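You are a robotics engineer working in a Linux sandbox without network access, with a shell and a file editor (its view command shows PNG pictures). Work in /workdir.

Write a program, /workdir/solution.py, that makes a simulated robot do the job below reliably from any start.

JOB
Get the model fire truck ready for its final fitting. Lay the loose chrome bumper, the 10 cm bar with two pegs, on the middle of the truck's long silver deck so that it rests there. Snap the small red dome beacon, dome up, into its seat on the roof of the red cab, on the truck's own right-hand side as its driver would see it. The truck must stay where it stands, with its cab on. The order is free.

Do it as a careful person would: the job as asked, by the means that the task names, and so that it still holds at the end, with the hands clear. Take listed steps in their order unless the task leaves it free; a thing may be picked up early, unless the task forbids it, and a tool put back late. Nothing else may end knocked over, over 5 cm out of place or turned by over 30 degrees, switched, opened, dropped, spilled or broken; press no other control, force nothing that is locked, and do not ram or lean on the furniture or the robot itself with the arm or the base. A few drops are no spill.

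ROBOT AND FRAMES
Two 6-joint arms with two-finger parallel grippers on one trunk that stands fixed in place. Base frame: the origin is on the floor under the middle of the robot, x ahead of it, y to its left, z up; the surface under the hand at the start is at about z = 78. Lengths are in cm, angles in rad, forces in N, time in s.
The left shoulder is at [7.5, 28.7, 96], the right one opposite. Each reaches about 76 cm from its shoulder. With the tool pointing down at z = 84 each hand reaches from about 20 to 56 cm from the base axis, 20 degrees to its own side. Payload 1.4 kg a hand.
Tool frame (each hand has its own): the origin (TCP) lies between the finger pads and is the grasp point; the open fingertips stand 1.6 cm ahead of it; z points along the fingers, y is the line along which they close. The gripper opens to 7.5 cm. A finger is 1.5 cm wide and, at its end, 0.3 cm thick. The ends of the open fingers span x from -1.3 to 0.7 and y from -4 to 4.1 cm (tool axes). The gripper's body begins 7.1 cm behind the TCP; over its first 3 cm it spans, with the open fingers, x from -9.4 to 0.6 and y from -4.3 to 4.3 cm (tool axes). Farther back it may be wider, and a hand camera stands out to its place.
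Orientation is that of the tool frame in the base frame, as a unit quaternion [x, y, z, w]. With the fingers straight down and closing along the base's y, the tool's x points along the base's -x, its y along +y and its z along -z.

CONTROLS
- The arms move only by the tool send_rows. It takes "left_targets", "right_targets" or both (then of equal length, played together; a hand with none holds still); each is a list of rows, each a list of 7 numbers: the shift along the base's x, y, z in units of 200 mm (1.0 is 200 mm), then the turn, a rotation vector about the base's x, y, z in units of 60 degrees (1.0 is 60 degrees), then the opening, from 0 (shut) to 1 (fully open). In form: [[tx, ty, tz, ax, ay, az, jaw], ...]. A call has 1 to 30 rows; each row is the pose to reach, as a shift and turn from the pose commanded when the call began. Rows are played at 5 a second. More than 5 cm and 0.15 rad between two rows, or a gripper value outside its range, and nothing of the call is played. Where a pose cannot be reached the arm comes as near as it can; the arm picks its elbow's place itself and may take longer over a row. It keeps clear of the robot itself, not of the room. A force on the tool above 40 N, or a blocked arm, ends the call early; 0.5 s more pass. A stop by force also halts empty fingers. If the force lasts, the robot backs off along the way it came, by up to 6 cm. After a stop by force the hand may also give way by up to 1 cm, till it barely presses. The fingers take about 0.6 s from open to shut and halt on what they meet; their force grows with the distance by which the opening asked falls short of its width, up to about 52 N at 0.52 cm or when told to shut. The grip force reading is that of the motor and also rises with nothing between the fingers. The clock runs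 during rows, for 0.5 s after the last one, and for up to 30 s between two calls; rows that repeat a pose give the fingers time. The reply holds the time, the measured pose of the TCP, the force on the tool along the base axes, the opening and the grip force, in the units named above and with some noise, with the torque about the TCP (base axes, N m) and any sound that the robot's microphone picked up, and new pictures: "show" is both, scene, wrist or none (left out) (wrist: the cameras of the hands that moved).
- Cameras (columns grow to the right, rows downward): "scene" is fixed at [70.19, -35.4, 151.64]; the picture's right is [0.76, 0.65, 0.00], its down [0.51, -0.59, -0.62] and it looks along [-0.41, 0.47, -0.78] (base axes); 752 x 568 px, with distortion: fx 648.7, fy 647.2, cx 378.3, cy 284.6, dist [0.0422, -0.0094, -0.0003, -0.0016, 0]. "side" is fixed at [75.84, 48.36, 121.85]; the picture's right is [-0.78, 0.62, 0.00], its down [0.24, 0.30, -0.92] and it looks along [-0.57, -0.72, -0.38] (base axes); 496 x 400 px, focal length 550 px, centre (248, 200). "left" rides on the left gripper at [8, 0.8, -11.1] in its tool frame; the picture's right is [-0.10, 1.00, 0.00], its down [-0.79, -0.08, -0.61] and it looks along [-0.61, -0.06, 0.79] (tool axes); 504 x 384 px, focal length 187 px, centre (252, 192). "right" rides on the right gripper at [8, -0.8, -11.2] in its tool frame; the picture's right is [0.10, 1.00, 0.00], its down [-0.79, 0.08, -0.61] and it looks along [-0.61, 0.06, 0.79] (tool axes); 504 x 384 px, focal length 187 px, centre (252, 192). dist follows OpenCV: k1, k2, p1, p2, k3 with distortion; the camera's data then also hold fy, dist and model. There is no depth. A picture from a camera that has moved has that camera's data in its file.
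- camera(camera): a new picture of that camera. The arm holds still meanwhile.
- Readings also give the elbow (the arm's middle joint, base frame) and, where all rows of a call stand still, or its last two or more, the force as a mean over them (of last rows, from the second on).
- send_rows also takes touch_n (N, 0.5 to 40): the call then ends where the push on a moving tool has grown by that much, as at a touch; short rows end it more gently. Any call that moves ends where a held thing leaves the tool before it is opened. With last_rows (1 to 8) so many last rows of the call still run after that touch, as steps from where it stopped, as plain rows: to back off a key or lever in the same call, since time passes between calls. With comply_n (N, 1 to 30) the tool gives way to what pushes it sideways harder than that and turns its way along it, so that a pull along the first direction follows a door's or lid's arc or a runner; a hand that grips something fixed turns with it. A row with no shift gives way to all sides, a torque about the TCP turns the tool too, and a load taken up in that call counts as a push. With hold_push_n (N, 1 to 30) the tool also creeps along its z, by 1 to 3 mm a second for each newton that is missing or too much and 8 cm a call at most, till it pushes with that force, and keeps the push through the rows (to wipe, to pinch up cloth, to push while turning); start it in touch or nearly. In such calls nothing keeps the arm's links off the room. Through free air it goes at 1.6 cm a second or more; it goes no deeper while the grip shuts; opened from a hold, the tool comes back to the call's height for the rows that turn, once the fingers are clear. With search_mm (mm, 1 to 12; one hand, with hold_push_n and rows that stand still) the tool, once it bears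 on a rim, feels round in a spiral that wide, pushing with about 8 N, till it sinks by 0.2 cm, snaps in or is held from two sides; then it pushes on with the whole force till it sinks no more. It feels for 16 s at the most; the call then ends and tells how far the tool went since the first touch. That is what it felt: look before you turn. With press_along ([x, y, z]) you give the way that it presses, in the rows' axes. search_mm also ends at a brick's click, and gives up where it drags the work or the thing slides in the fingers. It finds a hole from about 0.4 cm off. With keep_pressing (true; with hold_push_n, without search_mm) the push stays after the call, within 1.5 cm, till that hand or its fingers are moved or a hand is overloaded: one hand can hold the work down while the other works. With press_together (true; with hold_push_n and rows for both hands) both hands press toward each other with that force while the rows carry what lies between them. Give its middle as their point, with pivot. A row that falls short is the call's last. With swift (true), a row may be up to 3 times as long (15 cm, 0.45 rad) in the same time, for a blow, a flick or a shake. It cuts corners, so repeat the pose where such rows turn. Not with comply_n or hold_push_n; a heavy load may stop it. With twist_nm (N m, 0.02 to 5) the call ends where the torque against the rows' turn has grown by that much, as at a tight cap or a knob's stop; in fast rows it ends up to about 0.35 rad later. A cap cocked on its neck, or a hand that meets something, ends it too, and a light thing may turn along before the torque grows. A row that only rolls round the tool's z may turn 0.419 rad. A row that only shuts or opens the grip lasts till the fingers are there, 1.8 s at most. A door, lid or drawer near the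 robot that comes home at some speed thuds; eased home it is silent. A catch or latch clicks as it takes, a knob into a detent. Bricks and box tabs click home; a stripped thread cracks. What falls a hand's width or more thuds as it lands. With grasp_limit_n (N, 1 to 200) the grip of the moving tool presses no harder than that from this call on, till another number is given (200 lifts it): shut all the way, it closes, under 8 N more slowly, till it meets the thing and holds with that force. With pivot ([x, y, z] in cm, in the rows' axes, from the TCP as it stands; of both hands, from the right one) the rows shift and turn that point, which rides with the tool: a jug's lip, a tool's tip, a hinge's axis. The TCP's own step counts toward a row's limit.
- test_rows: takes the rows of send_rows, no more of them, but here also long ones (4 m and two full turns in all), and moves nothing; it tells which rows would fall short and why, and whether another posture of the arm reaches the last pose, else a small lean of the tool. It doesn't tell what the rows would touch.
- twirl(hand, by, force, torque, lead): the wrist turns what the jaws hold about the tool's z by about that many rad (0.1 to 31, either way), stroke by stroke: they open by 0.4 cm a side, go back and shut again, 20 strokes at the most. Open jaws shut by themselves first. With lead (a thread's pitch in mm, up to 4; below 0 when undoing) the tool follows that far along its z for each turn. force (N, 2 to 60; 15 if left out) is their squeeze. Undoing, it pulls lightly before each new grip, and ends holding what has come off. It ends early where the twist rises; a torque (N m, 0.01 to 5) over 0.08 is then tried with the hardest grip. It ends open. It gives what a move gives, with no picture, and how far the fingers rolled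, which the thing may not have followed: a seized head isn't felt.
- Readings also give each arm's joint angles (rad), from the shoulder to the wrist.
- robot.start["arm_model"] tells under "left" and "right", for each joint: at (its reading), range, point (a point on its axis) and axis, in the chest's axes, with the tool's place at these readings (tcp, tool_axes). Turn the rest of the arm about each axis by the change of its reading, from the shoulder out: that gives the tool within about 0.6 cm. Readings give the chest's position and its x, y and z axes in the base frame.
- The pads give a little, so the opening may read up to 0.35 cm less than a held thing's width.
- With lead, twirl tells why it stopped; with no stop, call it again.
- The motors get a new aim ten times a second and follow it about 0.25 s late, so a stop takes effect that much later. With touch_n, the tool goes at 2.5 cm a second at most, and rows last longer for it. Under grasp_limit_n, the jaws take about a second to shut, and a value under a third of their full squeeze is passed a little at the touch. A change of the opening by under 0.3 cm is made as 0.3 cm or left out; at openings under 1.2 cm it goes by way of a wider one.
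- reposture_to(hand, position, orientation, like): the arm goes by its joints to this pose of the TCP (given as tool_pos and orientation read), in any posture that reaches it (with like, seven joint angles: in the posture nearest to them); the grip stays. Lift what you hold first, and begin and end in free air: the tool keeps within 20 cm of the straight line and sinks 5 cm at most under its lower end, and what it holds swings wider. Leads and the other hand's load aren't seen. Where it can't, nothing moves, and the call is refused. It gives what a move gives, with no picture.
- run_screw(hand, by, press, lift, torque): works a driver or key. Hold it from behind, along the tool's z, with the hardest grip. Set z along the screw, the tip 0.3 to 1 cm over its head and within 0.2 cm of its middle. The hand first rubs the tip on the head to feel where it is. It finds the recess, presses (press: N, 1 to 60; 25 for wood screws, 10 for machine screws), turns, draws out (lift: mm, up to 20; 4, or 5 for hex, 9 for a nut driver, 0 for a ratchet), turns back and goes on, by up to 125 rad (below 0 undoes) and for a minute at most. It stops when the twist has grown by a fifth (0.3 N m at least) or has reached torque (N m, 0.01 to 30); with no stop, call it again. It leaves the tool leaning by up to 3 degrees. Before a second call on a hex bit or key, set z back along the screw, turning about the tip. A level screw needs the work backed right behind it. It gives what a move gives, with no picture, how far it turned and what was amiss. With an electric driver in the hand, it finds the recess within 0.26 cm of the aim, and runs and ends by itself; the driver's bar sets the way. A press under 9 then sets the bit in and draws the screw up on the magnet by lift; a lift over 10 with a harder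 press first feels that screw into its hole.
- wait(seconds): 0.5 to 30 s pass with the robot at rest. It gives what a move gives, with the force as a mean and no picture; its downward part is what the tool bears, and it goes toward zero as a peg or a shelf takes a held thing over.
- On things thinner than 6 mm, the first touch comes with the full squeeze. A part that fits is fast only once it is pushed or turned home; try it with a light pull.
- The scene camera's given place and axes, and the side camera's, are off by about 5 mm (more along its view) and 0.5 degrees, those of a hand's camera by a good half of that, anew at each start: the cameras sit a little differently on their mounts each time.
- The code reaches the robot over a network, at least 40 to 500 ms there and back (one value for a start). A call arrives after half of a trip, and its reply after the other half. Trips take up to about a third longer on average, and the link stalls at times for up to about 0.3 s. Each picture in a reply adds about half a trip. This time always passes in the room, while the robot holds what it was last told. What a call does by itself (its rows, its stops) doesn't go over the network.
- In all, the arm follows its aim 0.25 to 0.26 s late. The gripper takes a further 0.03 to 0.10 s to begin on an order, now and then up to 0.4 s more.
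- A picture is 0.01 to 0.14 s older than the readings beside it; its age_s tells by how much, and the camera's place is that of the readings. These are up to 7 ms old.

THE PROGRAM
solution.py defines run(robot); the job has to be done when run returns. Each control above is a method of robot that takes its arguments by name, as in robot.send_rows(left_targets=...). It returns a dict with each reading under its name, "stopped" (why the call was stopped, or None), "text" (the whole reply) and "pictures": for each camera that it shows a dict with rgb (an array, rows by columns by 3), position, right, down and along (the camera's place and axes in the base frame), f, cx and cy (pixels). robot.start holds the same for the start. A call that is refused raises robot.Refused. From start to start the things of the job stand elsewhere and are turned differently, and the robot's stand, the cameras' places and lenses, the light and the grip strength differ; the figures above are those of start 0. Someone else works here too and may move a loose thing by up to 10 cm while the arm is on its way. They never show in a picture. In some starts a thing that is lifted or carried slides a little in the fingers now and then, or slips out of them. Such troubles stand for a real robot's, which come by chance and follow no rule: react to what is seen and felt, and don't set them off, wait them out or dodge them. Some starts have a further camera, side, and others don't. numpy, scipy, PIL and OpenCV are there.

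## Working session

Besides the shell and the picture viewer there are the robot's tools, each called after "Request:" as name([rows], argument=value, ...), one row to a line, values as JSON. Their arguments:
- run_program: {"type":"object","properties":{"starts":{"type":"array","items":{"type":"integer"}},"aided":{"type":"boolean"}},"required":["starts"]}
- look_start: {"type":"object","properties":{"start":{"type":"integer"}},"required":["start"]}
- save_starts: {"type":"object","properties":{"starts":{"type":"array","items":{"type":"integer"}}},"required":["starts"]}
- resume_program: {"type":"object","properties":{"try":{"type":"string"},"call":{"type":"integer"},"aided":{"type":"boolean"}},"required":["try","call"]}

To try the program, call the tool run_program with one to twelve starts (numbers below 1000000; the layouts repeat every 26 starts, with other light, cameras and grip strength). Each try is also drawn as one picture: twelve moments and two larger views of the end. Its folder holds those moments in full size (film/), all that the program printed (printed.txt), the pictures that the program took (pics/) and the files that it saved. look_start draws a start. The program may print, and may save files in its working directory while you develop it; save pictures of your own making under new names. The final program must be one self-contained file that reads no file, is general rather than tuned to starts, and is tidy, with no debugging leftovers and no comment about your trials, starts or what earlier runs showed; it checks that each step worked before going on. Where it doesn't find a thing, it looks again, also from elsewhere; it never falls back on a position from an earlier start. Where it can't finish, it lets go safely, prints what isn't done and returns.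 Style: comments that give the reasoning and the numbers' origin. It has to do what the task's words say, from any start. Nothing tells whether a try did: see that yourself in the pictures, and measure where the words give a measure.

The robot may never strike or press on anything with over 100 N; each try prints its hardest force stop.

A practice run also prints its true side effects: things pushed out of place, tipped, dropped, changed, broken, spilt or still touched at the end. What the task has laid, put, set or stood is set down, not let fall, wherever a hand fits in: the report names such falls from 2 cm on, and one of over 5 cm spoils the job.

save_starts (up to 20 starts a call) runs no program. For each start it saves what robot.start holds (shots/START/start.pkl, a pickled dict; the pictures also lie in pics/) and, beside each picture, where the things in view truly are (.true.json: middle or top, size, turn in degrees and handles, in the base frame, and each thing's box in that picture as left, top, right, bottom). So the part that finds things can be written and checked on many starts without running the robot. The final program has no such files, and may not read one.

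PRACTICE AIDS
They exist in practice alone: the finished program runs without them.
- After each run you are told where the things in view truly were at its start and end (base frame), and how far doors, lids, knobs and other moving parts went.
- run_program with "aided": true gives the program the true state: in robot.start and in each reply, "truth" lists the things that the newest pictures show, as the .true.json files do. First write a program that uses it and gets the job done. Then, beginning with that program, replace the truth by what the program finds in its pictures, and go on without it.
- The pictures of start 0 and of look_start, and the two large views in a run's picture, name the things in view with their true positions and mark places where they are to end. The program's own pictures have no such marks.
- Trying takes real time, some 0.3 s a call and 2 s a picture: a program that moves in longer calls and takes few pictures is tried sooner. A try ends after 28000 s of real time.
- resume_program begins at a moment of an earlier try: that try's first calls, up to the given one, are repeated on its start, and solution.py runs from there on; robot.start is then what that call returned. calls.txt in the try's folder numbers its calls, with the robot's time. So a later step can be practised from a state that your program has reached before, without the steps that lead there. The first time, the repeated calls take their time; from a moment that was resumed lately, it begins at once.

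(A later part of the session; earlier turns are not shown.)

```bash
cd /workdir/dev; cat src/e_job.py
```

```text
# ---------------------------------------------------------------- the job

ROOF_MIDDLE = np.array([0.0, 0.0, 87.0])
HOLD_DOWN = np.array([0.5, -27.0, DECK_Z])  # just ahead of the rear axle, so that all wheels bear
HOVER = 4.5         # the height from which a hand has its last wide look, 2 cm over the bumper's lamps
TOUCH_GAP = 0.1     # the fingertips' outline stays this far above what they rest on
DOME_GRIP_Z = 0.45  # ... over the peg's end: on the dome's straight part, and off the roof once seated
DOME_STRADDLE = 2.8

# The ways to take the bumper: the hand's yaw from the pegs' direction (degrees), where along that
# direction the fingers go, and their opening as they come down: across the bar, or round both pegs.
Grip = collections.namedtuple("Grip", "yaw x straddle cost")
GRIPS = [Grip(-90, -0.15, 2.8, 0), Grip(90, -0.15, 2.8, 0), Grip(0, 2.0, 3.9, 8), Grip(180, 2.0, 3.9, 8)]
TIP_MIDDLE = np.mean(TIP_X)


def note(*words):
    pass


def lowest_tip(R, opening):
    """The height of the fingers' lowest corner over the TCP (below 0)."""
    return min(R[2] @ [x, side * opening / 2, TIP_Z] for x in TIP_X for side in (-1, 1))


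def over(place, R, grip_x, height, opening):
    """The TCP's place that puts the point grip_x of the fingers' end edge straight above place,
    with their lowest corner at that height over it."""
    p = place - R @ [grip_x, 0, TIP_Z]
    return np.r_[p[:2], place[2] + height - lowest_tip(R, opening)]


class Job:
    def __init__(self, robot):
        self.link = Link(robot)
        self.left, self.right = self.hands = [Hand(self.link, side) for side in ("left", "right")]
        self.fixed = [name for name in ("scene", "side") if name in robot.start["pictures"]]
        self.first_views = [View(robot.start["pictures"][side]) for side in ("left", "right")]

    # -------- finding the way about

    def survey(self):
        """Fold both arms back, which frees the view, and find the truck."""
        for hand in self.hands:
            hand.follow(hand.between([hand.joints(), hand.parking()]), FULL_OPEN)
        # The fixed cameras' places are the better known; the hands' first pictures are the reserve.
        for view in itertools.chain((self.link.view(name) for name in reversed(self.fixed)), self.first_views):
            _, origin, yaw = find_truck(view)
            fitted = self.align_fixed(view.inside(turn(UP * yaw), origin))
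            if fitted is not None:
                axes = view.axes @ fitted.axes.T
                frame = turn(UP * np.arctan2(axes[1, 0], axes[0, 0]))
                roof = view.on_level(fitted.project(ROOF_MIDDLE), ROOF_MIDDLE[2])
                for hand in self.hands:
                    hand.frame, hand.origin = frame, roof - ROOF_MIDDLE
                note("truck", hand.origin, np.degrees(np.arctan2(axes[1, 0], axes[0, 0])))
                return
        raise Trouble("the truck is not to be seen")

    @staticmethod
    def align_fixed(view):
        # The truck may be some cm and degrees off, the camera's own tilt only about 0.5 degrees.
        return align_with_truck(view, ROOF_MIDDLE, np.array([1.5, 1.5, 0.4, 0.008, 0.008, 0.06]))

    def fixed_views(self):
        """New pictures of the fixed cameras, in the truck's frame."""
        for name in self.fixed:
            view = self.link.view(name).inside(self.left.frame, self.left.origin)
            yield self.align_fixed(view) or view

    @staticmethod
    def park(hand):
        if np.abs(hand.joints() - hand.parking()).max() > 0.2:
            hand.travel(hand.parking())

    def lookout(self, hand, place):
        """Look down on the truck and on place from above, and take the hand's bearings anew."""
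        # From over the cab slantwise back, or from over the deck's middle: both ends are in view.
        y, yaw = (0, -40) if place[1] > -8 else (-22, 0)
        for x, z in ((3, 94), (0, 96), (-4, 94)):
            p = np.array([x, y, z])
            choices = (hand.solve(p, attitude(yaw, pitch), 0.05) for pitch in range(5, 41, 5))
            q = next((q for q in choices if q is not None), None)
            if q is not None:
                hand.travel(q, FULL_OPEN)
                hand.look()
                if hand.sight_fingers(afresh=True):
                    view = hand.sight_truck(afresh=True)
                    note("lookout", hand, view is not None)
                    if view is not None:
                        return view
        raise Trouble(f"the {hand.side} hand's camera can't make out the truck")

    @staticmethod
    def home_in(hand, aim, measure, tolerance, tries, openings=None):
        """Slide in again and again, correcting the aim, till the error that measure() gives (cm, in
        the truck's frame) passes tolerance(error). Gives the aim and whether it passed."""
        for count in range(tries):
            hand.slide_in(aim, openings=openings)
            error = measure()
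            note("  home_in", error)
            if tolerance(error):
                return aim, True
            # Later errors are mostly chance, which should not be followed in full.
            aim = hand.moved(aim, error * (0.85 if count < 1 or length(error) > 0.6 else 0.5 if count < 4 else 0.3))
        return aim, False

    # -------- taking a part

    @staticmethod
    def rate(hand, place, R, grip_x, opening, elbow):
        """What it costs to stand at place: coming near the truck, and bending the elbow less than
        the given angle (rad). A stretched arm jumps by millimetres whenever it is told anything."""
        p = over(place, R, grip_x, 0, opening)
        gap = min(hand.clearance(p + z * UP, R, opening, table=False) for z in (0, 2, HOVER))
        q = hand.solve(p, R, 0.06) if gap > 0.3 else None
        return np.inf if q is None else 25 * max(0, 1.5 - gap) + 100 * max(0, elbow - q[2])

    @staticmethod
    def cheapest(choices, rate):
        """Of the choices, each a cost followed by the arguments of rate, the one that costs least
        once rate's cost is added; or None."""
        best = np.inf, None
        for cost, *choice in sorted(choices):
            if cost < best[0]:
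                best = min(best, (cost + rate(*choice), *choice), key=lambda rated: rated[0])
        return best if best[0] < np.inf else None

    @staticmethod
    def feel(hand, aim, level):
        """From aim, go down till the fingers meet a surface near that level. The camera gives its
        height only to some millimetres, and a grip needs it to one.
        Gives the aim at which they just touch; the hand is left pressing with about 6 N."""
        def height():
            p, R = hand.pose()
            return p[2] + lowest_tip(R, hand.opening) - TOUCH_GAP - level

        start = height()
        for below in (0.9, 1.4, 1.9):
            hand.slide_in(hand.moved(aim, -(start + below) * UP))
            found = height()
            note("touch", hand, below, found)
            if found + below > 0.7:  # held up by more than friction could
                hand.offset = hand.offset - found * UP
                return hand.moved(aim, (found - start) * UP)
        raise Trouble("the fingers don't meet the surface")

    # -------- the bumper

    def seek_bumper(self):
        for view in self.fixed_views():
            score, place, yaw = find_bumper(view, np.array([10.0, -18.0]), 34, TABLE)
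            note("seek bumper", score, place, np.degrees(yaw))
            if score > 0.32:
                return place, yaw
        raise Trouble("the bumper is not to be seen")

    def sight_bumper(self, view, near, reach, level=TABLE):
        score, place, yaw = find_bumper(view, near, reach, level)
        found = measure_bumper(view, place, yaw) if score > 0.2 else None
        note("sight bumper", score, found)
        return found

    @staticmethod
    def plan_deck(hand, grip, pitch):
        """The hand's attitude that lays the bumper along the deck, or None."""
        for yaw in sorted((grip.yaw, grip.yaw - 180), key=lambda yaw: -np.cos(np.radians(yaw - hand.bearing(DECK_MIDDLE)))):
            if hand.solve(DECK_MIDDLE + 3 * UP, attitude(yaw, pitch), 0.05) is not None:
                return attitude(yaw, pitch)
        return None

    def plan_bumper(self, hand, place, yaw):
        """The most upright way to take the bumper that also reaches the deck: (cost, grip, pitch,
        roll). Rolling lifts one pad off the low bar, so it costs the most."""
        def rate(grip, pitch, roll):
            cost = self.rate(hand, place + grip.x * turn(UP * yaw)[:, 0], attitude(np.degrees(yaw) + grip.yaw, pitch, roll),
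                             TIP_MIDDLE, grip.straddle, 0.8)
            return cost if cost == np.inf or self.plan_deck(hand, grip, pitch) is not None else np.inf

        return self.cheapest([(grip.cost + abs(pitch) + 3 * abs(roll), grip, pitch, roll) for grip in GRIPS
                              for pitch in range(-20, 41, 4) for roll in (range(-24, 25, 4) if grip.x < 0 else [0])], rate)

    def take_bumper(self):
        """Gives the hand that holds it, the hand's attitude for the deck and the bumper's axes and
        origin in the tool's frame."""
        place, yaw = self.seek_bumper()
        plans = [(plan[0] + 5 * (hand is self.left), hand) for hand in self.hands if (plan := self.plan_bumper(hand, place, yaw))]
        if not plans:
            raise Trouble("the bumper is out of reach")
        hand = min(plans, key=lambda plan: plan[0])[1]
        view = self.lookout(hand, place)
        score, *found = find_bumper(view, place, 12, TABLE)
        note("lookout bumper", score, found)
        if score > 0.32:
            place, yaw = measure_bumper(view, *found) or found

        def goal(R, height):
            return over(place + grip.x * turn(UP * yaw)[:, 0], R, TIP_MIDDLE, height, grip.straddle)

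        for _ in range(4):  # till it is found where it was expected
            plan = self.plan_bumper(hand, place, yaw)
            note("plan", hand.side, plan)
            if plan is None:
                raise Trouble("the bumper is out of reach")
            _, grip, pitch, roll = plan
            R = attitude(np.degrees(yaw) + grip.yaw, pitch, roll)
            hand.travel(hand.moved(hand.solve(goal(R, 0), R), HOVER * UP), grip.straddle)
            found = self.sight_bumper(hand.look(), place, 12)
            if found is None:
                raise Trouble("the bumper is not where it was")
            (was, was_yaw), (place, yaw) = (place, yaw), found
            if length(place - was) < 1.5 and np.cos(yaw - was_yaw) > np.cos(0.07):
                break

        def error(height):
            nonlocal place
            found = measure_bumper(hand.look(), place, yaw)
            note("  track bumper", found)
            place = found[0] if found else place
            p, now = hand.pose()
            return goal(now, height) - p

        aim = hand.moved(hand.joints(), error(1.9))
        aim, there = self.home_in(hand, aim, lambda: error(1.9), lambda e: length(e[:2]) < 0.2 and abs(e[2]) < 0.4, 8)
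        # The fingers stay lightly on the table, which keeps them at the low bar's height.
        aim = hand.moved(self.feel(hand, aim, TABLE), -0.3 * UP)
        aim, there = self.home_in(hand, aim, lambda: error(0) * [1, 1, 0], lambda e: length(e) < 0.3, 6)
        p, R = hand.pose()
        held = R.T @ (place - p)
        held[1] = 0 if grip.x > 0 else held[1]
        axes = R.T @ turn(UP * yaw)
        hand.set_opening(0, 3)
        note("closed bumper", hand.read("gripper_width"), held)
        hand.rise(3)
        hand.look()
        note("lifted bumper", hand.read("gripper_width"))
        if hand.read("gripper_width") < 0.4:
            raise Trouble("the bumper is not in the fingers")
        hand.load = np.array([[*(held + axes @ [0, y, 1]), 1] for y in (-4, 0, 4)])
        return hand, self.plan_deck(hand, grip, pitch), grip, axes, held

    def lay_bumper(self):
        hand, R, grip, axes, held = self.take_bumper()
        # The whole of it, pegs included, is to lie in the middle, a little away from the step.
        middle = held + axes[:, 0] * (PEG_END - BAR_WIDTH / 2) / 2
        goal = DECK_MIDDLE + [0.3, 0, 0] - R @ middle
        aim = hand.solve(goal + 1.2 * UP, R, 0)
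        hand.travel(hand.moved(aim, 1.5 * UP))
        note("carried", hand.read("gripper_width"))
        aim, _ = self.home_in(hand, aim, lambda: goal + 1.2 * UP - hand.pose()[0], lambda e: length(e) < 0.3, 4)
        # The fingertips stood on the table with it, so they meet the deck together.
        hand.press(self.feel(hand, aim, DECK_Z), 0)
        hand.look()
        note("down bumper", hand.read("gripper_width"))
        hand.send([hand.aim] * 5, np.linspace(hand.read("gripper_width"), grip.straddle, 5))
        hand.load = np.zeros((0, 4))
        hand.rise(4)
        view = hand.look()
        note("final", self.sight_bumper(view, DECK_MIDDLE, 6, DECK_Z))

    # -------- the beacon

    def seek_beacon(self):
        for view in self.fixed_views():
            found = find_beacons(view, np.array([10.0, -10.0, 0]), 32)
            note("seek beacon", found[:2])
            if found and found[0][0] > 0.13:
                return found[0][1]
        raise Trouble("the beacon is not to be seen")

    @staticmethod
    def dome_grip_x(pitch):
        """A leaning pad reaches lowest at one corner, so the dome is taken nearer to that."""
        return np.clip(0.15 + pitch / 70, -0.2, 0.45)

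    @staticmethod
    def plan_seat(hand, pitch):
        """Best is the view from the front left, with the roof and the deck beside the fingers."""
        for yaw in sorted(range(-120, 121, 10), key=lambda yaw: abs(yaw + 29)):
            R = attitude(yaw, pitch)
            p = over(SEAT, R, 0.2, 0, 1)
            q = hand.solve(p, R, 0.1)
            if q is not None and q[2] > 0.8:
                return R
        return None

    def plan_beacon(self, hand, dome):
        """The most upright way to take the beacon that also reaches the seat: (cost, yaw, pitch). The
        pads must stand plumb, since the dome lines up with them, and the less the hand turns
        afterwards the better."""
        pitches = [pitch for pitch in range(-15, 46, 3) if self.plan_seat(hand, pitch) is not None]
        return self.cheapest(
            [(abs(pitch - 6) + abs(yaw + 30) / 8, yaw, pitch) for pitch in pitches for yaw in range(-180, 180, 5)],
            lambda yaw, pitch: self.rate(hand, dome - DOME_Z * UP, attitude(yaw, pitch), self.dome_grip_x(pitch), DOME_STRADDLE, 0.95))

    def hold_truck(self, hand):
        """The seat lies ahead of the front axle, and the push that snaps the beacon in would about
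        tip the truck. A few newtons on the deck prevent that, and keep it from rolling."""
        self.lookout(hand, HOLD_DOWN)
        yaw = hand.bearing(HOLD_DOWN)
        _, pitch = self.cheapest([(pitch, pitch) for pitch in range(0, 31, 5)], lambda pitch: self.rate(
            hand, HOLD_DOWN + 2 * UP, attitude(yaw, pitch), TIP_MIDDLE, 1.5, 1.1))
        R = attitude(yaw, pitch)
        aim = hand.solve(over(HOLD_DOWN, R, TIP_MIDDLE, 1.5, 1.5), R)
        hand.travel(hand.moved(aim, 1.5 * UP), 1.5)
        hand.slide_in(aim)
        self.feel(hand, aim, DECK_Z)

    def take_beacon(self, hand, dome):
        found = find_beacons(self.lookout(hand, dome), dome, 12)
        if found and found[0][0] > 0.13:
            dome = found[0][1]
        for _ in range(4):  # till it is found where it was expected
            plan = self.plan_beacon(hand, dome)
            note("plan", hand.side, plan, dome)
            if plan is None:
                raise Trouble("the beacon is out of reach")
            R, grip_x = attitude(*plan[1:]), self.dome_grip_x(plan[2])
            hand.travel(hand.moved(hand.solve(over(dome - DOME_Z * UP, R, grip_x, 0, DOME_STRADDLE), R), HOVER * UP), DOME_STRADDLE)
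            found = find_beacons(hand.look(), dome, 12)
            note("hover", found[:2], hand)
            if not found or found[0][0] < 0.2:
                raise Trouble("the beacon is not where it was")
            was, dome = dome, found[0][1]
            if length(dome - was) < 1.5:
                break

        def error(height):
            nonlocal dome
            hand.look()
            hand.sight_fingers(afresh=False)
            view = hand.placed()
            pixel = measure_dome(view, dome, 1.0)
            if pixel is None:
                raise Trouble("the beacon is not where it was")
            dome = view.on_level(pixel, TABLE + DOME_Z)
            p, now = hand.pose()
            return over(dome - DOME_Z * UP, now, grip_x, height, DOME_WIDTH) - p

        aim = hand.moved(hand.joints(), error(2.0))
        aim, _ = self.home_in(hand, aim, lambda: error(2.0), lambda e: length(e[:2]) < 0.25 and abs(e[2]) < 0.4, 6)
        aim = hand.moved(self.feel(hand, aim, TABLE), (DOME_GRIP_Z - TOUCH_GAP) * UP)
        aim, _ = self.home_in(hand, aim, lambda: error(DOME_GRIP_Z), lambda e: length(e) < 0.25, 6)
        aim, there = self.home_in(hand, aim, lambda: error(DOME_GRIP_Z), lambda e: (
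            abs(e @ R[:, 1]) < 0.04 and abs(e[2]) < 0.08 and length(e[:2]) < 0.15), 30, (2.6, 1.6))
        if not there:
            raise Trouble("the fingers won't centre on the beacon")
        p, now = hand.pose()
        held = now.T @ (dome - p) * [1, 0, 1]
        note("before close", hand, held)
        hand.set_opening(0, 1)
        hand.look()
        note("closed", hand, hand.read("gripper_width"), hand.pose()[0] - p)
        hand.rise(3)
        hand.look()
        note("lifted", hand, hand.read("gripper_width"))
        pixel = measure_dome(hand.own, held, 0.6)
        if pixel is None or not 0.4 < hand.read("gripper_width") < 1.1:
            raise Trouble("the beacon is not in the fingers")
        up, ray = R[2], hand.own.ray(pixel)
        held = hand.own.place + ray * ((held - hand.own.place) @ up) / (ray @ up)
        note("held", held)
        return plan[2], held, pixel

    def find_hole(self, hand, aim, dome_error):
        """Tap round the seat, starting from aim, and yield the aim whenever the peg sinks in.

        The hole leaves about 0.5 mm of play and has no lead-in, and sliding the peg only drags the
        loose cab along. Each tap lands a millimetre off by chance; the camera tells where, and the
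        next one goes where the hole is likeliest after all those misses."""
        grid = level_grid(np.zeros(3), 0.5, 0.02)
        odds = np.exp(-0.5 * (length(grid) / 0.06) ** 2) + 0.03 * np.exp(-0.5 * (length(grid) / 0.15) ** 2)
        levels, wanted = [0.0], np.zeros(3)
        for count in range(80):
            hand.slide_in(aim, 1.5)
            hand.press(aim, 4)
            at = -dome_error()
            level = at @ SEAT_SLOPE
            note("tap", count, at, level, hand, hand.read("gripper_width"))
            if self.link.snapped or level < np.median(levels) - 0.12:  # the peg is 0.2 cm long
                yield aim
            levels.append(level)
            hand.press(aim, 0)
            odds *= 1 - 0.7 * np.exp(-0.5 * (length((grid - at)[..., :2]) / 0.04) ** 2)
            likeliest = grid.reshape(-1, 3)[cv2.GaussianBlur(odds, (0, 0), 2.5).argmax()]
            miss = (wanted - at) * [1, 1, 0]
            aim = hand.moved(aim, likeliest - wanted + miss * (0.7 if length(miss) > 0.25 else 0.4))
            wanted = likeliest

    def snap_in(self, hand, aim):
        """With the peg in the hole, push, and rock in a widening circle: the beacon only takes within
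        some 4 degrees of upright, and it may sit more crooked than that in the fingers."""
        forward = hand.reading()[1][:, 1]
        leans = [(0, 0), *((5, k * 60) for k in (0, 3, 2, 5, 4, 1)), *((9, k * 30) for k in (0, 1, -1, 6, 5, 7, 9, 3))]
        for size, direction in leans:
            leaning = hand.rocked(aim, np.radians(size) * turn(UP * np.radians(direction)) @ forward)
            if not self.link.snapped:
                hand.press(leaning, 9)
                hand.look()
                note("rock", size, direction, hand, self.link.snapped)
            if self.link.snapped:
                # A strained grip can lever it out again unless the push lasts till the fingers are off.
                hand.set_opening(2.0)
                hand.look()
                note("opened", hand, self.link.snapped)
                if self.link.snapped:
                    hand.press(leaning, 0)
                    return True
                hand.set_opening(0)
        return False

    def seat_beacon(self):
        dome = self.seek_beacon()
        hand = self.left
        self.hold_truck(self.right)
        pitch, held, pixel = self.take_beacon(hand, dome)
        R, target = self.plan_seat(hand, pitch), SEAT + DOME_Z * UP
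        hand.travel(hand.moved(hand.solve(target - R @ held, R, 0), 2.5 * UP))
        hand.look()
        note("over seat", hand.sight_truck(afresh=False) is not None, hand, hand.read("gripper_width"), measure_dome(hand.own, held, 0.6), pixel)

        def error(height=0.0):
            hand.look()
            if hand.sight_truck(afresh=False) is None:
                raise Trouble("the roof can't be made out")
            p, now = hand.pose()
            return target + height * UP - (p + now @ held)

        aim, _ = self.home_in(hand, hand.solve(target + 0.6 * UP - R @ held, R, 0), lambda: error(0.6),
                              lambda e: length(e[:2]) < 0.15 and abs(e[2]) < 0.15, 8)
        if not any(self.snap_in(hand, aim) for aim in self.find_hole(hand, hand.moved(aim, -0.85 * UP), error)):
            raise Trouble("the beacon doesn't snap in")
        hand.rise(3)
        hand.look()
        note("released", hand, self.link.snapped)


def run(robot):
    job = Job(robot)
    job.survey()
    for step in (job.seat_beacon, job.lay_bumper):
        try:
            step()
        except Trouble as trouble:
            print("NOT DONE", step.__name__, trouble)
            for hand in job.hands:
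                hand.set_opening(3)
        for hand in job.hands:
            hand.rise(3)
            job.park(hand)
```

```bash
cd /workdir/dev; cat src/d_arm.py
```

```text
# ---------------------------------------------------------------- the arms

# How far (rad) each joint trails its aim before friction lets it move, from the shoulder out.
DEAD_BAND = np.array([3, 13, 6, 5, 3, 6]) * 1e-3
STIFFNESS = np.array([80, 80, 80, 10, 10, 10])  # N m for each rad that a joint trails its aim
STRAIGHT_ELBOW = 0.3  # rad: the arm is stretched at 0.24, and near that the hand can't be steered
TIP_Z, TIP_X = 1.6, (-0.46, 0.59)  # the fingers' end edge in the tool's frame


class Link:
    """The robot, with the newest of each reading."""

    def __init__(self, robot):
        self.robot, self.state = robot, dict(robot.start)
        self.snapped = False  # whether a snap was heard, and no pop since

    def call(self, control, **arguments):
        reply = getattr(self.robot, control)(**arguments)
        self.state.update(reply)
        for sound in re.findall("snap|pop", str(reply.get("heard"))):
            self.snapped = sound == "snap"
        return reply

    def view(self, camera):
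        return View(self.call("camera", camera=camera)["pictures"][camera])


class Arm:
    """One arm's kinematics and moves, by its readings and in the base frame. Moves are planned for
    the joints, since that is where the friction is."""

    def __init__(self, link, side):
        self.link, self.side = link, side
        model = link.state["arm_model"][side]
        chest = Rotation.from_matrix(np.transpose(link.state["chest axes"])).as_matrix()
        origin = np.array(link.state["chest position"])
        self.used = length(model["axis"]) > 0.5  # six of the seven listed joints exist
        self.rest = np.array(model["at"])[self.used]
        self.low, self.high = np.array(model["range"])[self.used].T
        self.low[2] = STRAIGHT_ELBOW
        self.points = np.array(model["point"])[self.used] @ chest.T + origin
        self.axes = np.array(model["axis"])[self.used] @ chest.T
        self.axes /= length(self.axes)[:, None]
        self.rest_tcp = chest @ model["tcp"] + origin
        self.rest_axes = Rotation.from_matrix(chest @ np.transpose(model["tool_axes"])).as_matrix()
        self.aim = self.joints()  # what was last commanded, less the sag: rows count from it
        self.opening = FULL_OPEN

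    def read(self, name):
        return np.array(self.link.state[f"{self.side}_{name}"])

    def joints(self):
        return self.read("joint angles")[self.used]

    def reading(self):
        return self.read("tool_pos"), Rotation.from_quat(self.read("orientation")).as_matrix()

    def forward(self, q, jacobian=False):
        steps = turn(self.axes * (q - self.rest)[:, None])
        R, t = np.eye(3), np.zeros(3)
        points, axes = np.empty((6, 3)), np.empty((6, 3))
        for j in range(6):
            points[j], axes[j] = R @ self.points[j] + t, R @ self.axes[j]
            R = R @ steps[j]
            t = points[j] - R @ self.points[j]
        p, R = R @ self.rest_tcp + t, R @ self.rest_axes
        if jacobian:  # a radian counts as 20 cm, the length of the hand
            return p, R, np.vstack([np.cross(axes, p - points).T, 20 * axes.T])
        return p, R

    def inverse(self, p, R, margin):
        """The joints for a pose, keeping the margin (rad) from their limits, or None."""
        bearing, rest_bearing = (np.arctan2(*(to - self.points[0])[1::-1]) for to in (p, self.rest_tcp))
        swivel = (np.arctan2(-R[0, 1], R[1, 1]) - bearing + np.pi) % (2 * np.pi) - np.pi
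        if abs(swivel) > self.high[5] + 0.4:
            return None
        q = np.array([self.rest[0] + bearing - rest_bearing, 1.0, 1.0, 1.0, np.pi / 2, swivel])
        last = np.inf
        for count in range(30):
            q = np.clip(q, self.low + margin, self.high - margin)
            p_now, R_now, J = self.forward(q, True)
            error = np.r_[p - p_now, 20 * turn_between(R_now, R)]
            if length(error) < 0.005:
                return q
            if length(error) > 0.97 * last and count > 4:
                break
            last = length(error)
            step = np.linalg.solve(J.T @ J + 0.02 * np.eye(6), J.T @ error)
            q = q + step / max(1, np.abs(step).max() / 0.5)
        return None

    def shifted(self, q, shift):
        """Joints that shift the hand; its attitude is kept as far as the joints allow."""
        steps = int(np.ceil(length(shift) / 1.0))
        for _ in range(steps):
            J = self.forward(q, True)[2] * np.array([1, 1, 1, 0.1, 0.1, 0.1])[:, None]
            wanted = np.r_[np.divide(shift, steps), 0, 0, 0]
            q = np.clip(q + np.linalg.solve(J.T @ J + 0.5 * np.eye(6), J.T @ wanted), self.low, self.high)
        return q

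    def strain(self, force):
        """What to add to the aims so that the fingertips, where they stand, push with that force (N).
        Merely aiming lower would push along the fingers, as the wrist is so much softer than the rest."""
        _, R, J = self.forward(self.joints(), True)
        torque = J[:3].T @ force + J[3:].T @ np.cross(TIP_Z * R[:, 2], force) / 20
        return torque / 100 / STIFFNESS

    def send(self, aims, openings=None, **options):
        """Play joint aims as rows."""
        openings = np.broadcast_to(self.opening if openings is None else openings, len(aims))
        self.opening = openings[-1]
        for first in range(0, len(aims), 30):
            p0, R0 = self.forward(self.aim)
            rows = [[*((p - p0) / 20), *(turn_between(R0, R) / (np.pi / 3)), opening / FULL_OPEN]
                    for (p, R), opening in zip(map(self.forward, aims[first:first + 30]), openings[first:])]
            reply = self.link.call("send_rows", **{f"{self.side}_targets": np.array(rows).tolist()}, **options)
            self.aim = aims[first + len(rows) - 1]
            if reply["stopped"] or "out of reach" in reply["text"]:
                self.aim = self.joints()
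                raise Trouble(f"the {self.side} arm was stopped: {reply['stopped'] or 'out of reach'}")

    def set_opening(self, opening, rows=2, **options):
        self.send([self.aim] * rows, opening, **options)

    def between(self, corners):
        """Joint waypoints through the corners, about 2 cm or 0.07 rad of the hand apart."""
        path = []
        for start, end in zip(corners, corners[1:]):
            J = self.forward((start + end) / 2, True)[2] @ (end - start)
            steps = int(np.ceil(max(length(J[:3]) / 2, length(J[3:]) / 20 / 0.07, np.abs(end - start).max() / 0.1)))
            path += [start + (end - start) * (k + 1) / steps for k in range(steps)]
        return path

    def follow(self, path, openings=None):
        """Go along joint waypoints, each joint's aim leading by its dead band."""
        start = last = self.joints()
        lead, aims = self.aim - last, []
        for q in path + path[-1:]:
            moving = np.abs(q - last) > 4e-4
            lead = np.where(moving, np.sign(q - last) * DEAD_BAND, lead)
            last = np.where(moving, q, last)
            aims.append(last + lead)
        self.send(aims, openings)
        q = self.joints()  # a joint that has moved trails by its dead band; the rest is sag
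        self.aim = q + np.where(np.abs(q - start) > 0.02, lead, np.clip(self.aim - q, -1.5 * DEAD_BAND, 1.5 * DEAD_BAND))

    def slide_in(self, aim, run_up=1.0, openings=None):
        """Come down onto an aim so that every joint is sliding, and always the same way round:
        friction then leaves the hand at the same place each time, within a millimetre. The wrist
        makes up for the sideways part; a run-up of 1 is about a centimetre high."""
        J = self.forward(aim, True)[2]
        way = np.array([3.5, 16, 10.5, 0, 0, 9]) * 1e-3 * run_up
        way[3:5] = np.linalg.lstsq(J[:2, 3:5], -J[:2] @ way, rcond=None)[0]
        lead, rows = np.sign(way) * DEAD_BAND, 2 + round(run_up)
        back = self.between([self.aim, aim - way - lead])
        aims = back + back[-1:] + [aim + lead - way * k / rows for k in range(rows, -1, -1)] + [aim + lead, aim]
        if openings:  # wide on the way, narrow once there
            self.send(aims + [aim], [openings[0]] * len(aims) + [openings[1]])
        else:
            self.send(aims)

    def press(self, aim, force):
        """Bear straight down with that force (N), aim being where the hand just touches."""
        goal = aim + self.strain(-force * UP)
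        self.send(self.between([self.aim, goal]) + [goal])

    def rocked(self, q, lean):
        """Joints that turn the hand about its fingertips by a small rotation vector."""
        _, R, J = self.forward(q, True)
        return q + np.linalg.solve(J, np.r_[np.cross(TIP_Z * R[:, 2], lean), 20 * lean])


class Hand(Arm):
    """An arm as its camera measures it against the truck, in the truck's frame."""

    def __init__(self, link, side):
        super().__init__(link, side)
        self.frame, self.origin = np.eye(3), np.zeros(3)  # the truck's frame in the base frame
        self.twist, self.offset = np.eye(3), np.zeros(3)  # from the read pose to the true one
        self.mount = np.eye(3), np.zeros(3)               # from the camera's given seat to its true one
        self.own = None                                   # the newest picture, in the tool's frame
        self.load = np.zeros((0, 4))                      # balls for what it holds, as in shape()

    def true(self, p, R):
        return (p - self.origin) @ self.frame + self.offset, self.twist @ self.frame.T @ R

    def pose(self):
        return self.true(*self.reading())

    def solve(self, p, R, margin=0.02):
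        return self.inverse(self.frame @ (p - self.offset) + self.origin, self.frame @ self.twist.T @ R, margin)

    def moved(self, q, shift):
        return self.shifted(q, self.frame @ shift)

    def bearing(self, p):
        """The direction (degrees) in which a place lies from the shoulder."""
        x, y, _ = p - (self.points[0] - self.origin) @ self.frame
        return np.degrees(np.arctan2(y, x))

    def shape(self, opening):
        """Balls (tool x, y, z, radius) round the fingers, the body, the camera and the load."""
        balls = [(x, side * (opening / 2 + thick), z, 0) for side in (-1, 1)
                 for z, back, thick in ((TIP_Z, -0.5, 0.3), (-1.2, -2.6, 0.8), (-3, -4.2, 1.6), (-5, -6.5, 2.6))
                 for x in np.linspace(back, 0.6, 3)]
        balls += [(x, y, -7.1, 0) for x in np.linspace(-9.4, 0.6, 5) for y in (-4.3, 0, 4.3)]
        balls += [(3, 0, -13, 0.8), (6, 0, -13, 0.8), (8.6, 0.8 if self.side == "left" else -0.8, -11.9, 1.8)]
        return np.vstack([balls, self.load])

    def clearance(self, p, R, opening, table=True):
        balls = self.shape(opening)
        points = balls[:, :3] @ R.T + p
        outside = np.maximum(np.maximum(TRUCK_BOXES[:, None, 0] - points, points - TRUCK_BOXES[:, None, 1]), 0)
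        gaps = length(outside).min(axis=0)
        if table:  # 1.5 cm more for the loose parts on it
            gaps = np.minimum(gaps, points[:, 2] - TABLE - 1.5)
        return (gaps - balls[:, 3]).min()

    def travel(self, goal, opening=None):
        """Go to the joints of goal by the lowest way that keeps 2 cm off the truck and the table.
        Where the ends are nearer than that, the way must leave them steeply."""
        start = self.joints()
        widest = max(self.opening, opening or 0)
        ends = [self.true(*self.forward(q)) for q in (start, goal)]
        ends = [(p, self.clearance(p, R, widest)) for p, R in ends]
        for up, down in sorted(itertools.product((0, 3, 6, 9, 13), repeat=2), key=sum):
            path = self.between([start, self.moved(start, UP * up), self.moved(goal, UP * down), goal])
            if all(self.clearance(p, R, widest) > min(2.0, *(gap + 0.5 * length((p - end)[:2]) for end, gap in ends)) - 0.15
                   for p, R in (self.true(*self.forward(q)) for q in path)):
                return self.follow(path or [goal], opening)
        raise Trouble(f"the {self.side} hand has no free way")

    def rise(self, height):
        q = self.joints()
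        self.follow([self.moved(q, UP * z) for z in np.linspace(0, height, 2 + int(height))[1:]])

    def parking(self):
        """Beside the robot, back from the table and clear of the other arm."""
        side = 1 if self.side == "left" else -1
        return self.inverse(np.array([23, side * 39, 100]), attitude(side * 25), 0.02)

    def look(self):
        own = self.link.view(self.side).inside(*self.reading()[::-1]).carried(*self.mount)
        mask_gripper(own, self.read("gripper_width"))
        self.own = own
        return self.placed()

    def placed(self):
        """The newest picture in the truck's frame."""
        return self.own.carried(*self.pose()[::-1])

    def sight_fingers(self, afresh):
        """Correct the camera's seat by where the newest picture shows the fingers. Only wide open
        do they tell their distance; after that, just their middle is followed."""
        own, width = copy.copy(self.own), self.read("gripper_width")
        own.clear = np.ones_like(own.clear)
        slack, reaches = ([0.3, 0.3, 0.3, 0.003, 0.003, 0.003], (8, 6, 4, 3, 2, 2)) if afresh else ([0, 0.05, 0, 0, 0, 0], (2, 2))
        fitted, counts = fit_edges(own, lambda view: finger_outlines(view, width), own.place, np.array(slack), reaches)
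        if any(fits < 0.6 * seen for seen, fits in counts):
            return False
        axes = fitted.axes @ own.axes.T
        self.mount = axes @ self.mount[0], axes @ (self.mount[1] - own.place) + fitted.place
        mask_gripper(fitted, width)
        self.own = fitted
        return True

    def sight_truck(self, afresh):
        """Correct the hand's pose by where the newest picture shows the truck, and give the picture
        with that pose. The readings' twist hardly changes, so only a fresh start takes it over."""
        p, R = self.pose()
        slack = np.array([1.2, 1.2, 0.7, 0.06, 0.06, 0.06] if afresh else [0.4, 0.4, 0.3, 0.015, 0.015, 0.015])
        fitted = align_with_truck(self.placed(), p, slack)
        if fitted is not None:
            axes = fitted.axes @ self.own.axes.T
            self.offset = self.offset + fitted.place - axes @ self.own.place - p
            if afresh:
                self.twist = axes @ R.T @ self.twist
        return fitted
```

```bash
cd /workdir/dev; cat src/b_vis.py src/c_find.py src/z_dev.py
```

```text
# ---------------------------------------------------------------- pictures

class View:
    """A picture, freed of distortion, with its camera's place and axes in some frame."""

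    def __init__(self, picture):
        self.focal = np.array([picture["f"], picture.get("fy", picture["f"])])
        self.centre = np.array([picture["cx"], picture["cy"]]) - 0.5  # in pixel indices
        rgb = picture["rgb"]
        if "dist" in picture:
            lens = np.diag([*self.focal, 1.0])
            lens[:2, 2] = self.centre
            rgb = cv2.undistort(rgb, lens, np.array(picture["dist"], float))
        self.place = np.array(picture["position"], float)
        axes = np.transpose([picture["right"], picture["down"], picture["along"]])
        self.axes = Rotation.from_matrix(axes).as_matrix()
        self.red, self.green, self.blue = cv2.split(cv2.GaussianBlur(rgb.astype(np.float32), (0, 0), 0.6))
        # Independent of the brightness: about 0.1 on wood and 0.6 on red paint.
        self.redness = (self.red - self.green) / (self.red + self.green + self.blue + 30)
        self.clear = np.ones(rgb.shape[:2], np.float32)  # 0 where the own gripper is in the way

    def carried(self, axes, shift):
        """The same picture with the camera turned about the origin, then shifted."""
        other = copy.copy(self)
        other.place, other.axes = axes @ self.place + shift, axes @ self.axes
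        return other

    def inside(self, axes, origin):
        """The same picture in the frame that has these axes and this origin."""
        return self.carried(axes.T, -axes.T @ origin)

    def project(self, points):
        seen = (points - self.place) @ self.axes
        return seen[..., :2] / np.maximum(seen[..., 2:], 0.01) * self.focal + self.centre

    def ray(self, pixel):
        return self.axes @ np.r_[(pixel - self.centre) / self.focal, 1.0]

    def on_level(self, pixel, z):
        ray = self.ray(pixel)
        return self.place + ray * (z - self.place[2]) / ray[2]

    def read(self, image, pixels, quality=cv2.INTER_LINEAR):
        """The image's values at a two-dimensional array of pixels; 0 outside the picture."""
        return cv2.remap(image, np.clip(pixels, -9, 9999).astype(np.float32), None, quality)

    def sees(self, pixels):
        return self.read(self.clear, pixels) > 0.99

    def behind_truck(self, points, margin):
        """Which points the truck, grown by the margin, hides or contains."""
        hidden = np.zeros(points.shape[:-1], bool)
        for low, high in TRUCK_BOXES:
            ends = [(side - self.place) / (points - self.place + 1e-9) for side in (low - margin, high + margin)]
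            enter, leave = np.minimum(*ends).max(-1), np.maximum(*ends).min(-1)
            hidden |= (enter < leave) & (enter < 1) & (leave > 0)
        return hidden


def level_grid(centre, half, step, yaw=0.0):
    """Points on a level square; the first index runs along its x, the second along its y."""
    ticks = np.arange(-round(half / step), round(half / step) + 1) * step
    x, y = np.meshgrid(ticks, ticks, indexing="ij")
    return np.stack([x, y, np.zeros_like(x)], -1) @ turn(UP * yaw).T + centre


def box_mean(image, step, x, y):
    """For each cell of a level grid, the mean over the box that spans x and y (cm) from it."""
    reach = int(np.ceil(np.abs([*x, *y]).max() / step))
    cells = np.arange(-reach, reach + 1) * step
    across, along = (np.clip(np.minimum(cells - low, high - cells) / step + 0.5, 0, 1) for low, high in (x, y))
    return cv2.sepFilter2D(image, -1, along / along.sum(), across / across.sum(), borderType=cv2.BORDER_CONSTANT)


def outline(view, corners, spacing):
    """Points along a chain of corners, and the normals of their picture. They point outward
    where the chain runs clockwise in the picture."""
    run = np.r_[0, np.cumsum(length(np.diff(corners, axis=0)))]
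    stations = np.arange(spacing / 2, run[-1], spacing)
    points, ahead = (np.column_stack([np.interp(s, run, c) for c in corners.T]) for s in (stations, stations + 0.01))
    step = view.project(ahead) - view.project(points)
    return points, np.column_stack([step[:, 1], -step[:, 0]]) / (length(step)[:, None] + 1e-9)


def find_edges(view, image, points, normals, reach):
    """Where, within reach (px) along each normal, the image falls most steeply.
    Gives the pixels, which of them could be seen and which of them are real edges."""
    pixels = view.project(points)
    offsets = np.arange(-reach - 1, reach + 1.1, 0.5)
    lines = pixels[:, None] + offsets[None, :, None] * normals[:, None]
    values = view.read(image, lines, cv2.INTER_CUBIC)
    fall, offsets = values[:, :-2] - values[:, 2:], offsets[1:-1]
    best = 1 + np.argmax((fall * np.exp(-0.5 * (offsets / reach) ** 2))[:, 1:-1], axis=1)
    before, peak, after = (fall[np.arange(len(best)), best + k] for k in (-1, 0, 1))
    between = np.clip(0.5 * (before - after) / np.minimum(before - 2 * peak + after, -1e-3), -1, 1)
    seen = view.sees(lines).all(axis=1)
    # 8 grey levels a pixel stand well above the cameras' grain.
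    return pixels + (offsets[best] + 0.5 * between)[:, None] * normals, seen, seen & (peak > 8)


def nudged(view, pivot, by):
    """The view with its camera shifted by by[:3] and turned about the pivot by by[3:]."""
    axes = turn(by[3:])
    return view.carried(axes, pivot - axes @ pivot + by[:3])


def fit_edges(view, outlines, pivot, slack, reaches, guess=np.zeros(6)):
    """Move the camera till the model's outlines lie on the picture's edges.

    outlines(view) lists (image, points, normals), each image being high inside. slack is how far
    the camera may be off: three shifts (cm) and three turns about the pivot (rad); guess is in
    units of it. Gives the moved view and, for each outline, how many of its points could be seen
    and how many of them fit within a pixel."""
    by = guess.copy()
    for reach in reaches:
        now = nudged(view, pivot, by * slack)
        parts = [(points, normals, *find_edges(now, image, points, normals, reach))
                 for image, points, normals in outlines(now)]
        points, normals, edges, _, real = map(np.concatenate, zip(*parts))

        def misses(by):
            return ((nudged(view, pivot, by * slack).project(points[real]) - edges[real]) * normals[real]).sum(axis=1)

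        slopes = np.column_stack([(misses(by + 0.01 * unit) - misses(by)) / 0.01 for unit in np.eye(6)])
        for _ in range(3):
            miss = misses(by)
            weighted = slopes.T / (1 + (miss / (0.3 * reach)) ** 2)  # stray edges count little
            by -= np.linalg.solve(weighted @ slopes + np.eye(6), weighted @ miss + by)
    now = nudged(view, pivot, by * slack)
    return now, [(seen.sum(), (real & (np.abs(((now.project(points) - edges) * normals).sum(axis=1)) < 1)).sum())
                 for points, normals, edges, seen, real in parts]


# ---------------------------------------------------------------- the truck

def roof_points():
    """First the arch at the cab's open back, from left to right, then the rings' round fronts."""
    arch = sorted((side * half, ROOF_REAR, z) for z, half, _, _ in ROOF_RINGS for side in (-1, 1))
    fronts = [(half * np.cos(angle), start + (front - start) * np.sin(angle), z)
              for z, half, start, front in ROOF_RINGS for angle in np.linspace(0, np.pi, 25)]
    return np.array(arch + fronts)


ROOF = roof_points()


def truck_outlines(view):
    """The red roof's silhouette and the silver deck's rim, which stands out in the blue channel."""
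    hull = cv2.convexHull(view.project(ROOF).astype(np.float32), returnPoints=False)[:, 0]
    chain = []
    for here, there in zip(hull, np.roll(hull, -1)):  # across the back, follow the arch
        chain += range(here, there, np.sign(there - here)) if max(here, there) < 2 * len(ROOF_RINGS) else [here]
    roof = outline(view, ROOF[chain + chain[:1]], 0.25)

    def edge(side, start, end):
        """Of the plate's upper and lower edge, the outer one as the camera sees it."""
        z = DECK_Z - DECK_PLATE * (side * view.place[0] > DECK_HALF)
        return [side * DECK_HALF, start, z], [side * DECK_HALF, end, z]

    rim = outline(view, np.array([*edge(1, DECK_FRONT, DECK_REAR), *edge(-1, DECK_REAR, LEDGE_REAR)]), 0.6)
    ledge = outline(view, np.array([[LEDGE_X, LEDGE_REAR, LEDGE_Z], [LEDGE_X, DECK_FRONT, LEDGE_Z]]), 0.6)
    return [(view.red - view.green, *roof), (view.blue, *map(np.vstack, zip(rim, ledge)))]


def find_truck(view):
    """Search a view in the base frame for a silver oblong with a red roof ahead of it.
    Gives the score (1 for a perfect match), the frame's origin and its yaw."""
    step, centre = 0.5, np.array([45.0, 0, 0])  # the middle of the arms' working range
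    red = np.clip((view.redness - 0.25) / 0.2, 0, 1)
    # Silver is colourless and among the brightest things in the blue channel.
    silver = np.clip(1.5 * view.blue / np.percentile(view.blue, 90) - 0.5, 0, 1)
    silver *= np.clip((view.blue / (view.red + 1) - 0.55) / 0.15, 0, 1)

    def best_at(yaw):
        grid = level_grid(centre, 60, step, yaw)
        roof = view.read(red, view.project(grid + UP * ROOF_RINGS[1][0]))
        deck = view.read(silver, view.project(grid + UP * DECK_Z))
        along = (DECK_REAR, DECK_FRONT)
        beside = np.maximum(*(box_mean(deck, step, x, along) for x in ((-7, -5.3), (5.3, 7))))
        behind = box_mean(deck, step, (-4.5, 4.5), (DECK_REAR - 3, DECK_REAR - 1))
        body = box_mean(deck, step, (-4.5, 4.5), along) - 0.7 * beside - 0.1 * behind
        cab = box_mean(roof, step, (-3.5, 3.5), (-4.2, 3.4)) - 0.3 * box_mean(roof, step, (-3.5, 3.5), (-7, -4.8))
        score = np.sqrt(np.maximum(body, 0) * np.maximum(cab, 0))
        cell = np.unravel_index(score.argmax(), score.shape)
        return score[cell], grid[cell], yaw

    rough = max(map(best_at, np.radians(np.arange(-180, 180, 6))), key=lambda found: found[0])
    return max(map(best_at, rough[2] + np.radians(np.arange(-4, 4.1, 1))), key=lambda found: found[0])


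def align_with_truck(view, pivot, slack):
    """The view with its camera's true pose in the truck's frame, or None if the truck won't fit.

    A narrowing random search first finds a pose where the outlines part what is red or silver
    from what is not; that brings the edges within reach of the fine fit."""
    (_, *roof), (_, *deck) = truck_outlines(view)
    # The cowl and the pillars are red too, but thin: opening the image leaves the roof alone.
    broad = cv2.morphologyEx(view.redness, cv2.MORPH_OPEN, cv2.getStructuringElement(cv2.MORPH_ELLIPSE, (9, 9)))
    parts = ((broad / 0.3, *roof), (np.log(view.blue + 20) / 0.5, *deck))
    chance, best = np.random.default_rng(0), np.zeros((30, 6))
    for spread, gap in ((1.0, 6), (0.5, 5), (0.25, 4), (0.12, 3), (0.06, 2.5)):
        tries = np.vstack([best, np.repeat(best, 40, axis=0) + spread * chance.standard_normal((1200, 6))])
        shifts, turns = (tries * slack)[:, None, :3], turn((tries * slack)[:, 3:])
        score = -0.5 * (tries ** 2).sum(axis=1)
        for image, points, normals in parts:
            image = cv2.GaussianBlur(image, (0, 0), gap / 2)
            pixels = view.project((points[::2] - pivot - shifts) @ turns + pivot)
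            inner, outer = pixels - gap * normals[::2], pixels + gap * normals[::2]
            contrast = np.clip(view.read(image, inner) - view.read(image, outer), -1, 1)
            score += (contrast * view.sees(inner) * view.sees(outer)).sum(axis=1)
        best = tries[np.argsort(-score)[:30]]
    fitted, counts = fit_edges(view, truck_outlines, pivot, slack, (3, 3, 2, 2, 2, 2), best[0])
    (roof_seen, roof_fits), (deck_seen, deck_fits) = counts
    # A true pose explains nearly all of the roof's outline, a false one about a third by chance.
    return fitted if roof_fits >= 0.55 * roof_seen and roof_fits + deck_fits >= 0.5 * max(roof_seen + deck_seen, 100) else None


def finger_outlines(view, width):
    """Both fingers' outlines in the tool's frame; they are darker than what lies behind."""
    finger = FINGER + [0, width / 2, 0]
    dark = -np.maximum(np.maximum(view.red, view.green), view.blue)
    return [(dark, *outline(view, chain, 0.2)) for chain in (finger, finger[::-1] * [1, -1, 1])]


def mask_gripper(view, width):
    """Mark the fingers and the body behind them in a view that is in the tool's frame."""
    view.clear = view.clear.copy()
    finger = np.vstack([FINGER, [[0.7, 3.2, -5.5], [-6.5, 0, -5.5]]]) + [0, width / 2, 0]
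    body = np.array(list(itertools.product((-9.4, 0.6), (-5.5, 5.5), (-6.5, -10.0))))
    for part in (finger, finger * [1, -1, 1], body):
        hull = cv2.convexHull(view.project(part).round().astype(np.int32))
        cv2.fillConvexPoly(view.clear, hull, 0)
    view.clear = cv2.erode(view.clear, np.ones((3, 3)))


# ---------------------------------------------------------------- the loose parts

def find_bumper(view, centre, half, level):
    """Search a square of a level surface for the cream strip: an even, bright oblong that is
    darker all round and has chrome at both ends. Gives the score, the place and the yaw."""
    step = 0.2
    light = np.log(view.red + view.green + 40)
    x, y = STRIP_HALF
    middle = np.r_[centre[:2], level + BAR_HEIGHT]

    def best_at(yaw, middle, half):
        grid = level_grid(middle, half + 5, step, yaw)
        pixels = view.project(grid)
        image = view.read(light, pixels)
        body = (0.1 - x, x - 0.1), (0.1 - y, y - 0.1)
        strip = box_mean(image, step, *body)
        uneven = np.sqrt(np.maximum(box_mean(image ** 2, step, *body) - strip ** 2, 0))
        rises = np.array([strip - box_mean(image, step, *box) for box in (
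            ((x + 0.1, x + 0.5), (-y, y)), ((-x - 0.5, -x - 0.1), (-y, y)),
            ((-x, x), (y + 0.1, y + 1.5)), ((-x, x), (-y - 1.5, -y - 0.1)))]).clip(max=0.8)
        score = 0.5 * rises.mean(axis=0) + rises.min(axis=0) - uneven
        whole = box_mean(view.sees(pixels).astype(np.float32), step, (-1, 1), (-y - 1, y + 1)) > 0.97
        score[~whole | (length(grid - middle) > half)] = -1
        if level == TABLE:
            cells = score > 0
            score[cells] = np.where(view.behind_truck(grid[cells], 0.3), -1, score[cells])
        cell = np.unravel_index(score.argmax(), score.shape)
        return score[cell], grid[cell], yaw

    _, middle, yaw = max((best_at(yaw, middle, half) for yaw in np.radians(np.arange(0, 180, 9))), key=lambda f: f[0])
    score, middle, yaw = max((best_at(yaw + by, middle, 1) for by in np.radians(np.arange(-6, 7, 2))), key=lambda f: f[0])
    return score, middle - UP * BAR_HEIGHT, yaw


def measure_bumper(view, place, yaw):
    """From close by: the strip's edges give the bumper's place at the level of place, and the pegs
    tell its two long sides apart. Gives place and yaw, or None if the strip won't fit."""
    light = view.red + view.green
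    cream = light - 1.2 * view.blue  # low on chrome, even where it gleams
    corners = np.column_stack([STRIP_HALF * [[1, 1], [1, -1], [-1, -1], [-1, 1], [1, 1]], np.full(5, BAR_HEIGHT)])
    fitted, [(seen, fits)] = fit_edges(view.inside(turn(UP * yaw), place), lambda v: [(cream, *outline(v, corners, 0.15))],
                                       np.zeros(3), np.array([0.3, 0.3, 0.2, 0.03, 0.03, 0.05]), (5, 4, 3, 2, 2))
    if fits < 0.55 * max(seen, 60):
        return None
    axes = view.axes @ fitted.axes.T
    yaw = np.arctan2(axes[1, 0], axes[0, 0])
    place = view.on_level(fitted.project(BAR_HEIGHT * UP), place[2] + BAR_HEIGHT) - BAR_HEIGHT * UP

    def pegs(side):
        lines = np.array([[(side * x, y + aside, PEG_Z) for x in np.linspace(1.3, PEG_END - 0.2, 12) for y in (-PEG_Y, PEG_Y)]
                          for aside in (-0.4, 0, 0.4)])
        pixels = fitted.project(lines)
        left, middle, right = view.read(light, pixels)
        return (np.minimum(np.abs(middle - left), np.abs(middle - right)) * view.sees(pixels).all(axis=0)).mean()

    return place, yaw + (np.pi if pegs(-1) > pegs(1) else 0)


def find_beacons(view, centre, half):
    """Red spots of the dome's size that stand alone on the table within half of centre:
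    a list of (score, place of the dome), the likeliest first."""
    step = 0.1
    grid = level_grid(np.r_[centre[:2], TABLE + DOME_Z], half + 1.5, step)
    pixels = view.project(grid)
    image = view.read(view.redness, pixels)
    spot = cv2.GaussianBlur(image, (0, 0), 0.18 / step)
    ring = cv2.circle(np.zeros((27, 27), np.uint8), (13, 13), 13, 1)  # 1.3 cm round the middle
    score = spot - cv2.dilate(spot, ring)
    score[~view.sees(pixels) | (length((grid - centre)[..., :2]) > half)] = 0
    peaks = (score > 0.06) & (score == cv2.dilate(score, np.ones((15, 15))))
    peaks[peaks] = ~view.behind_truck(grid[peaks], 0.6)
    return sorted(zip(score[peaks], grid[peaks]), key=lambda found: -found[0])


def measure_dome(view, place, reach):
    """The middle pixel of the red spot within reach (cm) of place, or None if it is no dome."""
    zoom, scale = 4, view.focal[0] / ((place - view.place) @ view.axes[:, 2])  # px per cm there
    half = int((reach + DOME_WIDTH) * scale * zoom)
    pixels = view.project(place) + np.moveaxis(np.mgrid[-half:half + 1, -half:half + 1][::-1], 0, -1) / zoom
    red = view.read(view.redness, pixels, cv2.INTER_CUBIC) > 0.3  # halfway between wood and red paint
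    spots = []
    for contour in cv2.findContours(red.astype(np.uint8), cv2.RETR_EXTERNAL, cv2.CHAIN_APPROX_NONE)[0]:
        moments = cv2.moments(cv2.convexHull(contour))  # the hull fills in the highlights
        width = 2 * np.sqrt(moments["m00"] / np.pi) / (scale * zoom)
        if 0.6 * DOME_WIDTH < width < 1.6 * DOME_WIDTH:
            spots.append(np.array([moments["m10"], moments["m01"]]) / moments["m00"] - half)
    nearest = min(spots, key=length, default=None)
    return None if nearest is None else view.project(place) + nearest / zoom




# ---- dev wrapper
import sys, pickle, time
sys.path.insert(0,'/workdir/dev')
import geo
np.set_printoptions(precision=2,suppress=True,linewidth=200,legacy='1.25')
_LOG=[]; _S={}
_call=Link.call
def _dev_call(self,control,**kw):
    r=_call(self,control,**kw); _S['link']=self
    pics={k:dict(v,rgb=cv2.imencode('.png',v['rgb'])[1]) for k,v in r.get('pictures',{}).items()} if SAVE else {}
    _LOG.append((control,dict({k:v for k,v in self.state.items() if k!='arm_model'},pictures=pics)))
    for t in r.get('truth',None) or []: _S[t['name']]=dict(t,n=len(_LOG))
    for l in r['text'].split('\n'):
        if l.startswith('heard') or (l and not l.startswith(('left','right','chest','time_s','picture')) and control=='send_rows'): print('   #%d'%len(_LOG),l[:150])
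    return r
Link.call=_dev_call
SAVE=True
def _truth(name):
    t,c=_S.get(name),_S.get('truck cab')
    if not t or not c: return ''
    return '%s%s t%d y%d%s'%(name.split()[-1][:2],np.array(t['centre'])-[*c['centre'][:2],0],t['tilt'],t['yaw'],'' if t['n']==len(_LOG) else '(old)')
def note(*w):
    def f(x):
        if isinstance(x,Hand): return '<%s dp%s dR%s %s>'%(x.side[0],x.offset,np.degrees(Rotation.from_matrix(x.twist).as_rotvec()).round(1),_truth('roof beacon'))
        if isinstance(x,(float,np.floating)): return '%.2f'%x
        if isinstance(x,(tuple,list)): return '('+' '.join(f(y) for y in x)+')'
        return str(x)
    with open('notes.txt','a') as o: print('#%d'%len(_LOG),*map(f,w),_truth('chrome bumper') if 'bumper' in str(w[0]) or w[0] in('final',) else '',file=o)
_run=run
def run(robot):
    t=time.process_time()
    pickle.dump(robot.start,open('start.pkl','wb'))
    try: _run(robot)
    finally:
        pickle.dump(_LOG,open('log.pkl','wb')); note('cpu',time.process_time()-t)
RESUME=None
_run2=run
def run(robot):
    if RESUME:
        import replay
        d='/workdir/runs/'+RESUME[0]
        fake=replay.Fake(pickle.load(open(d+'/start.pkl','rb')),pickle.load(open(d+'/log.pkl','rb'))); real=robot
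        class Both:
            start=fake.start; Refused=real.Refused
            def __getattr__(s,name): return getattr(fake if fake.n<RESUME[1] else real,name)
        robot=Both()
    _run2(robot)
```

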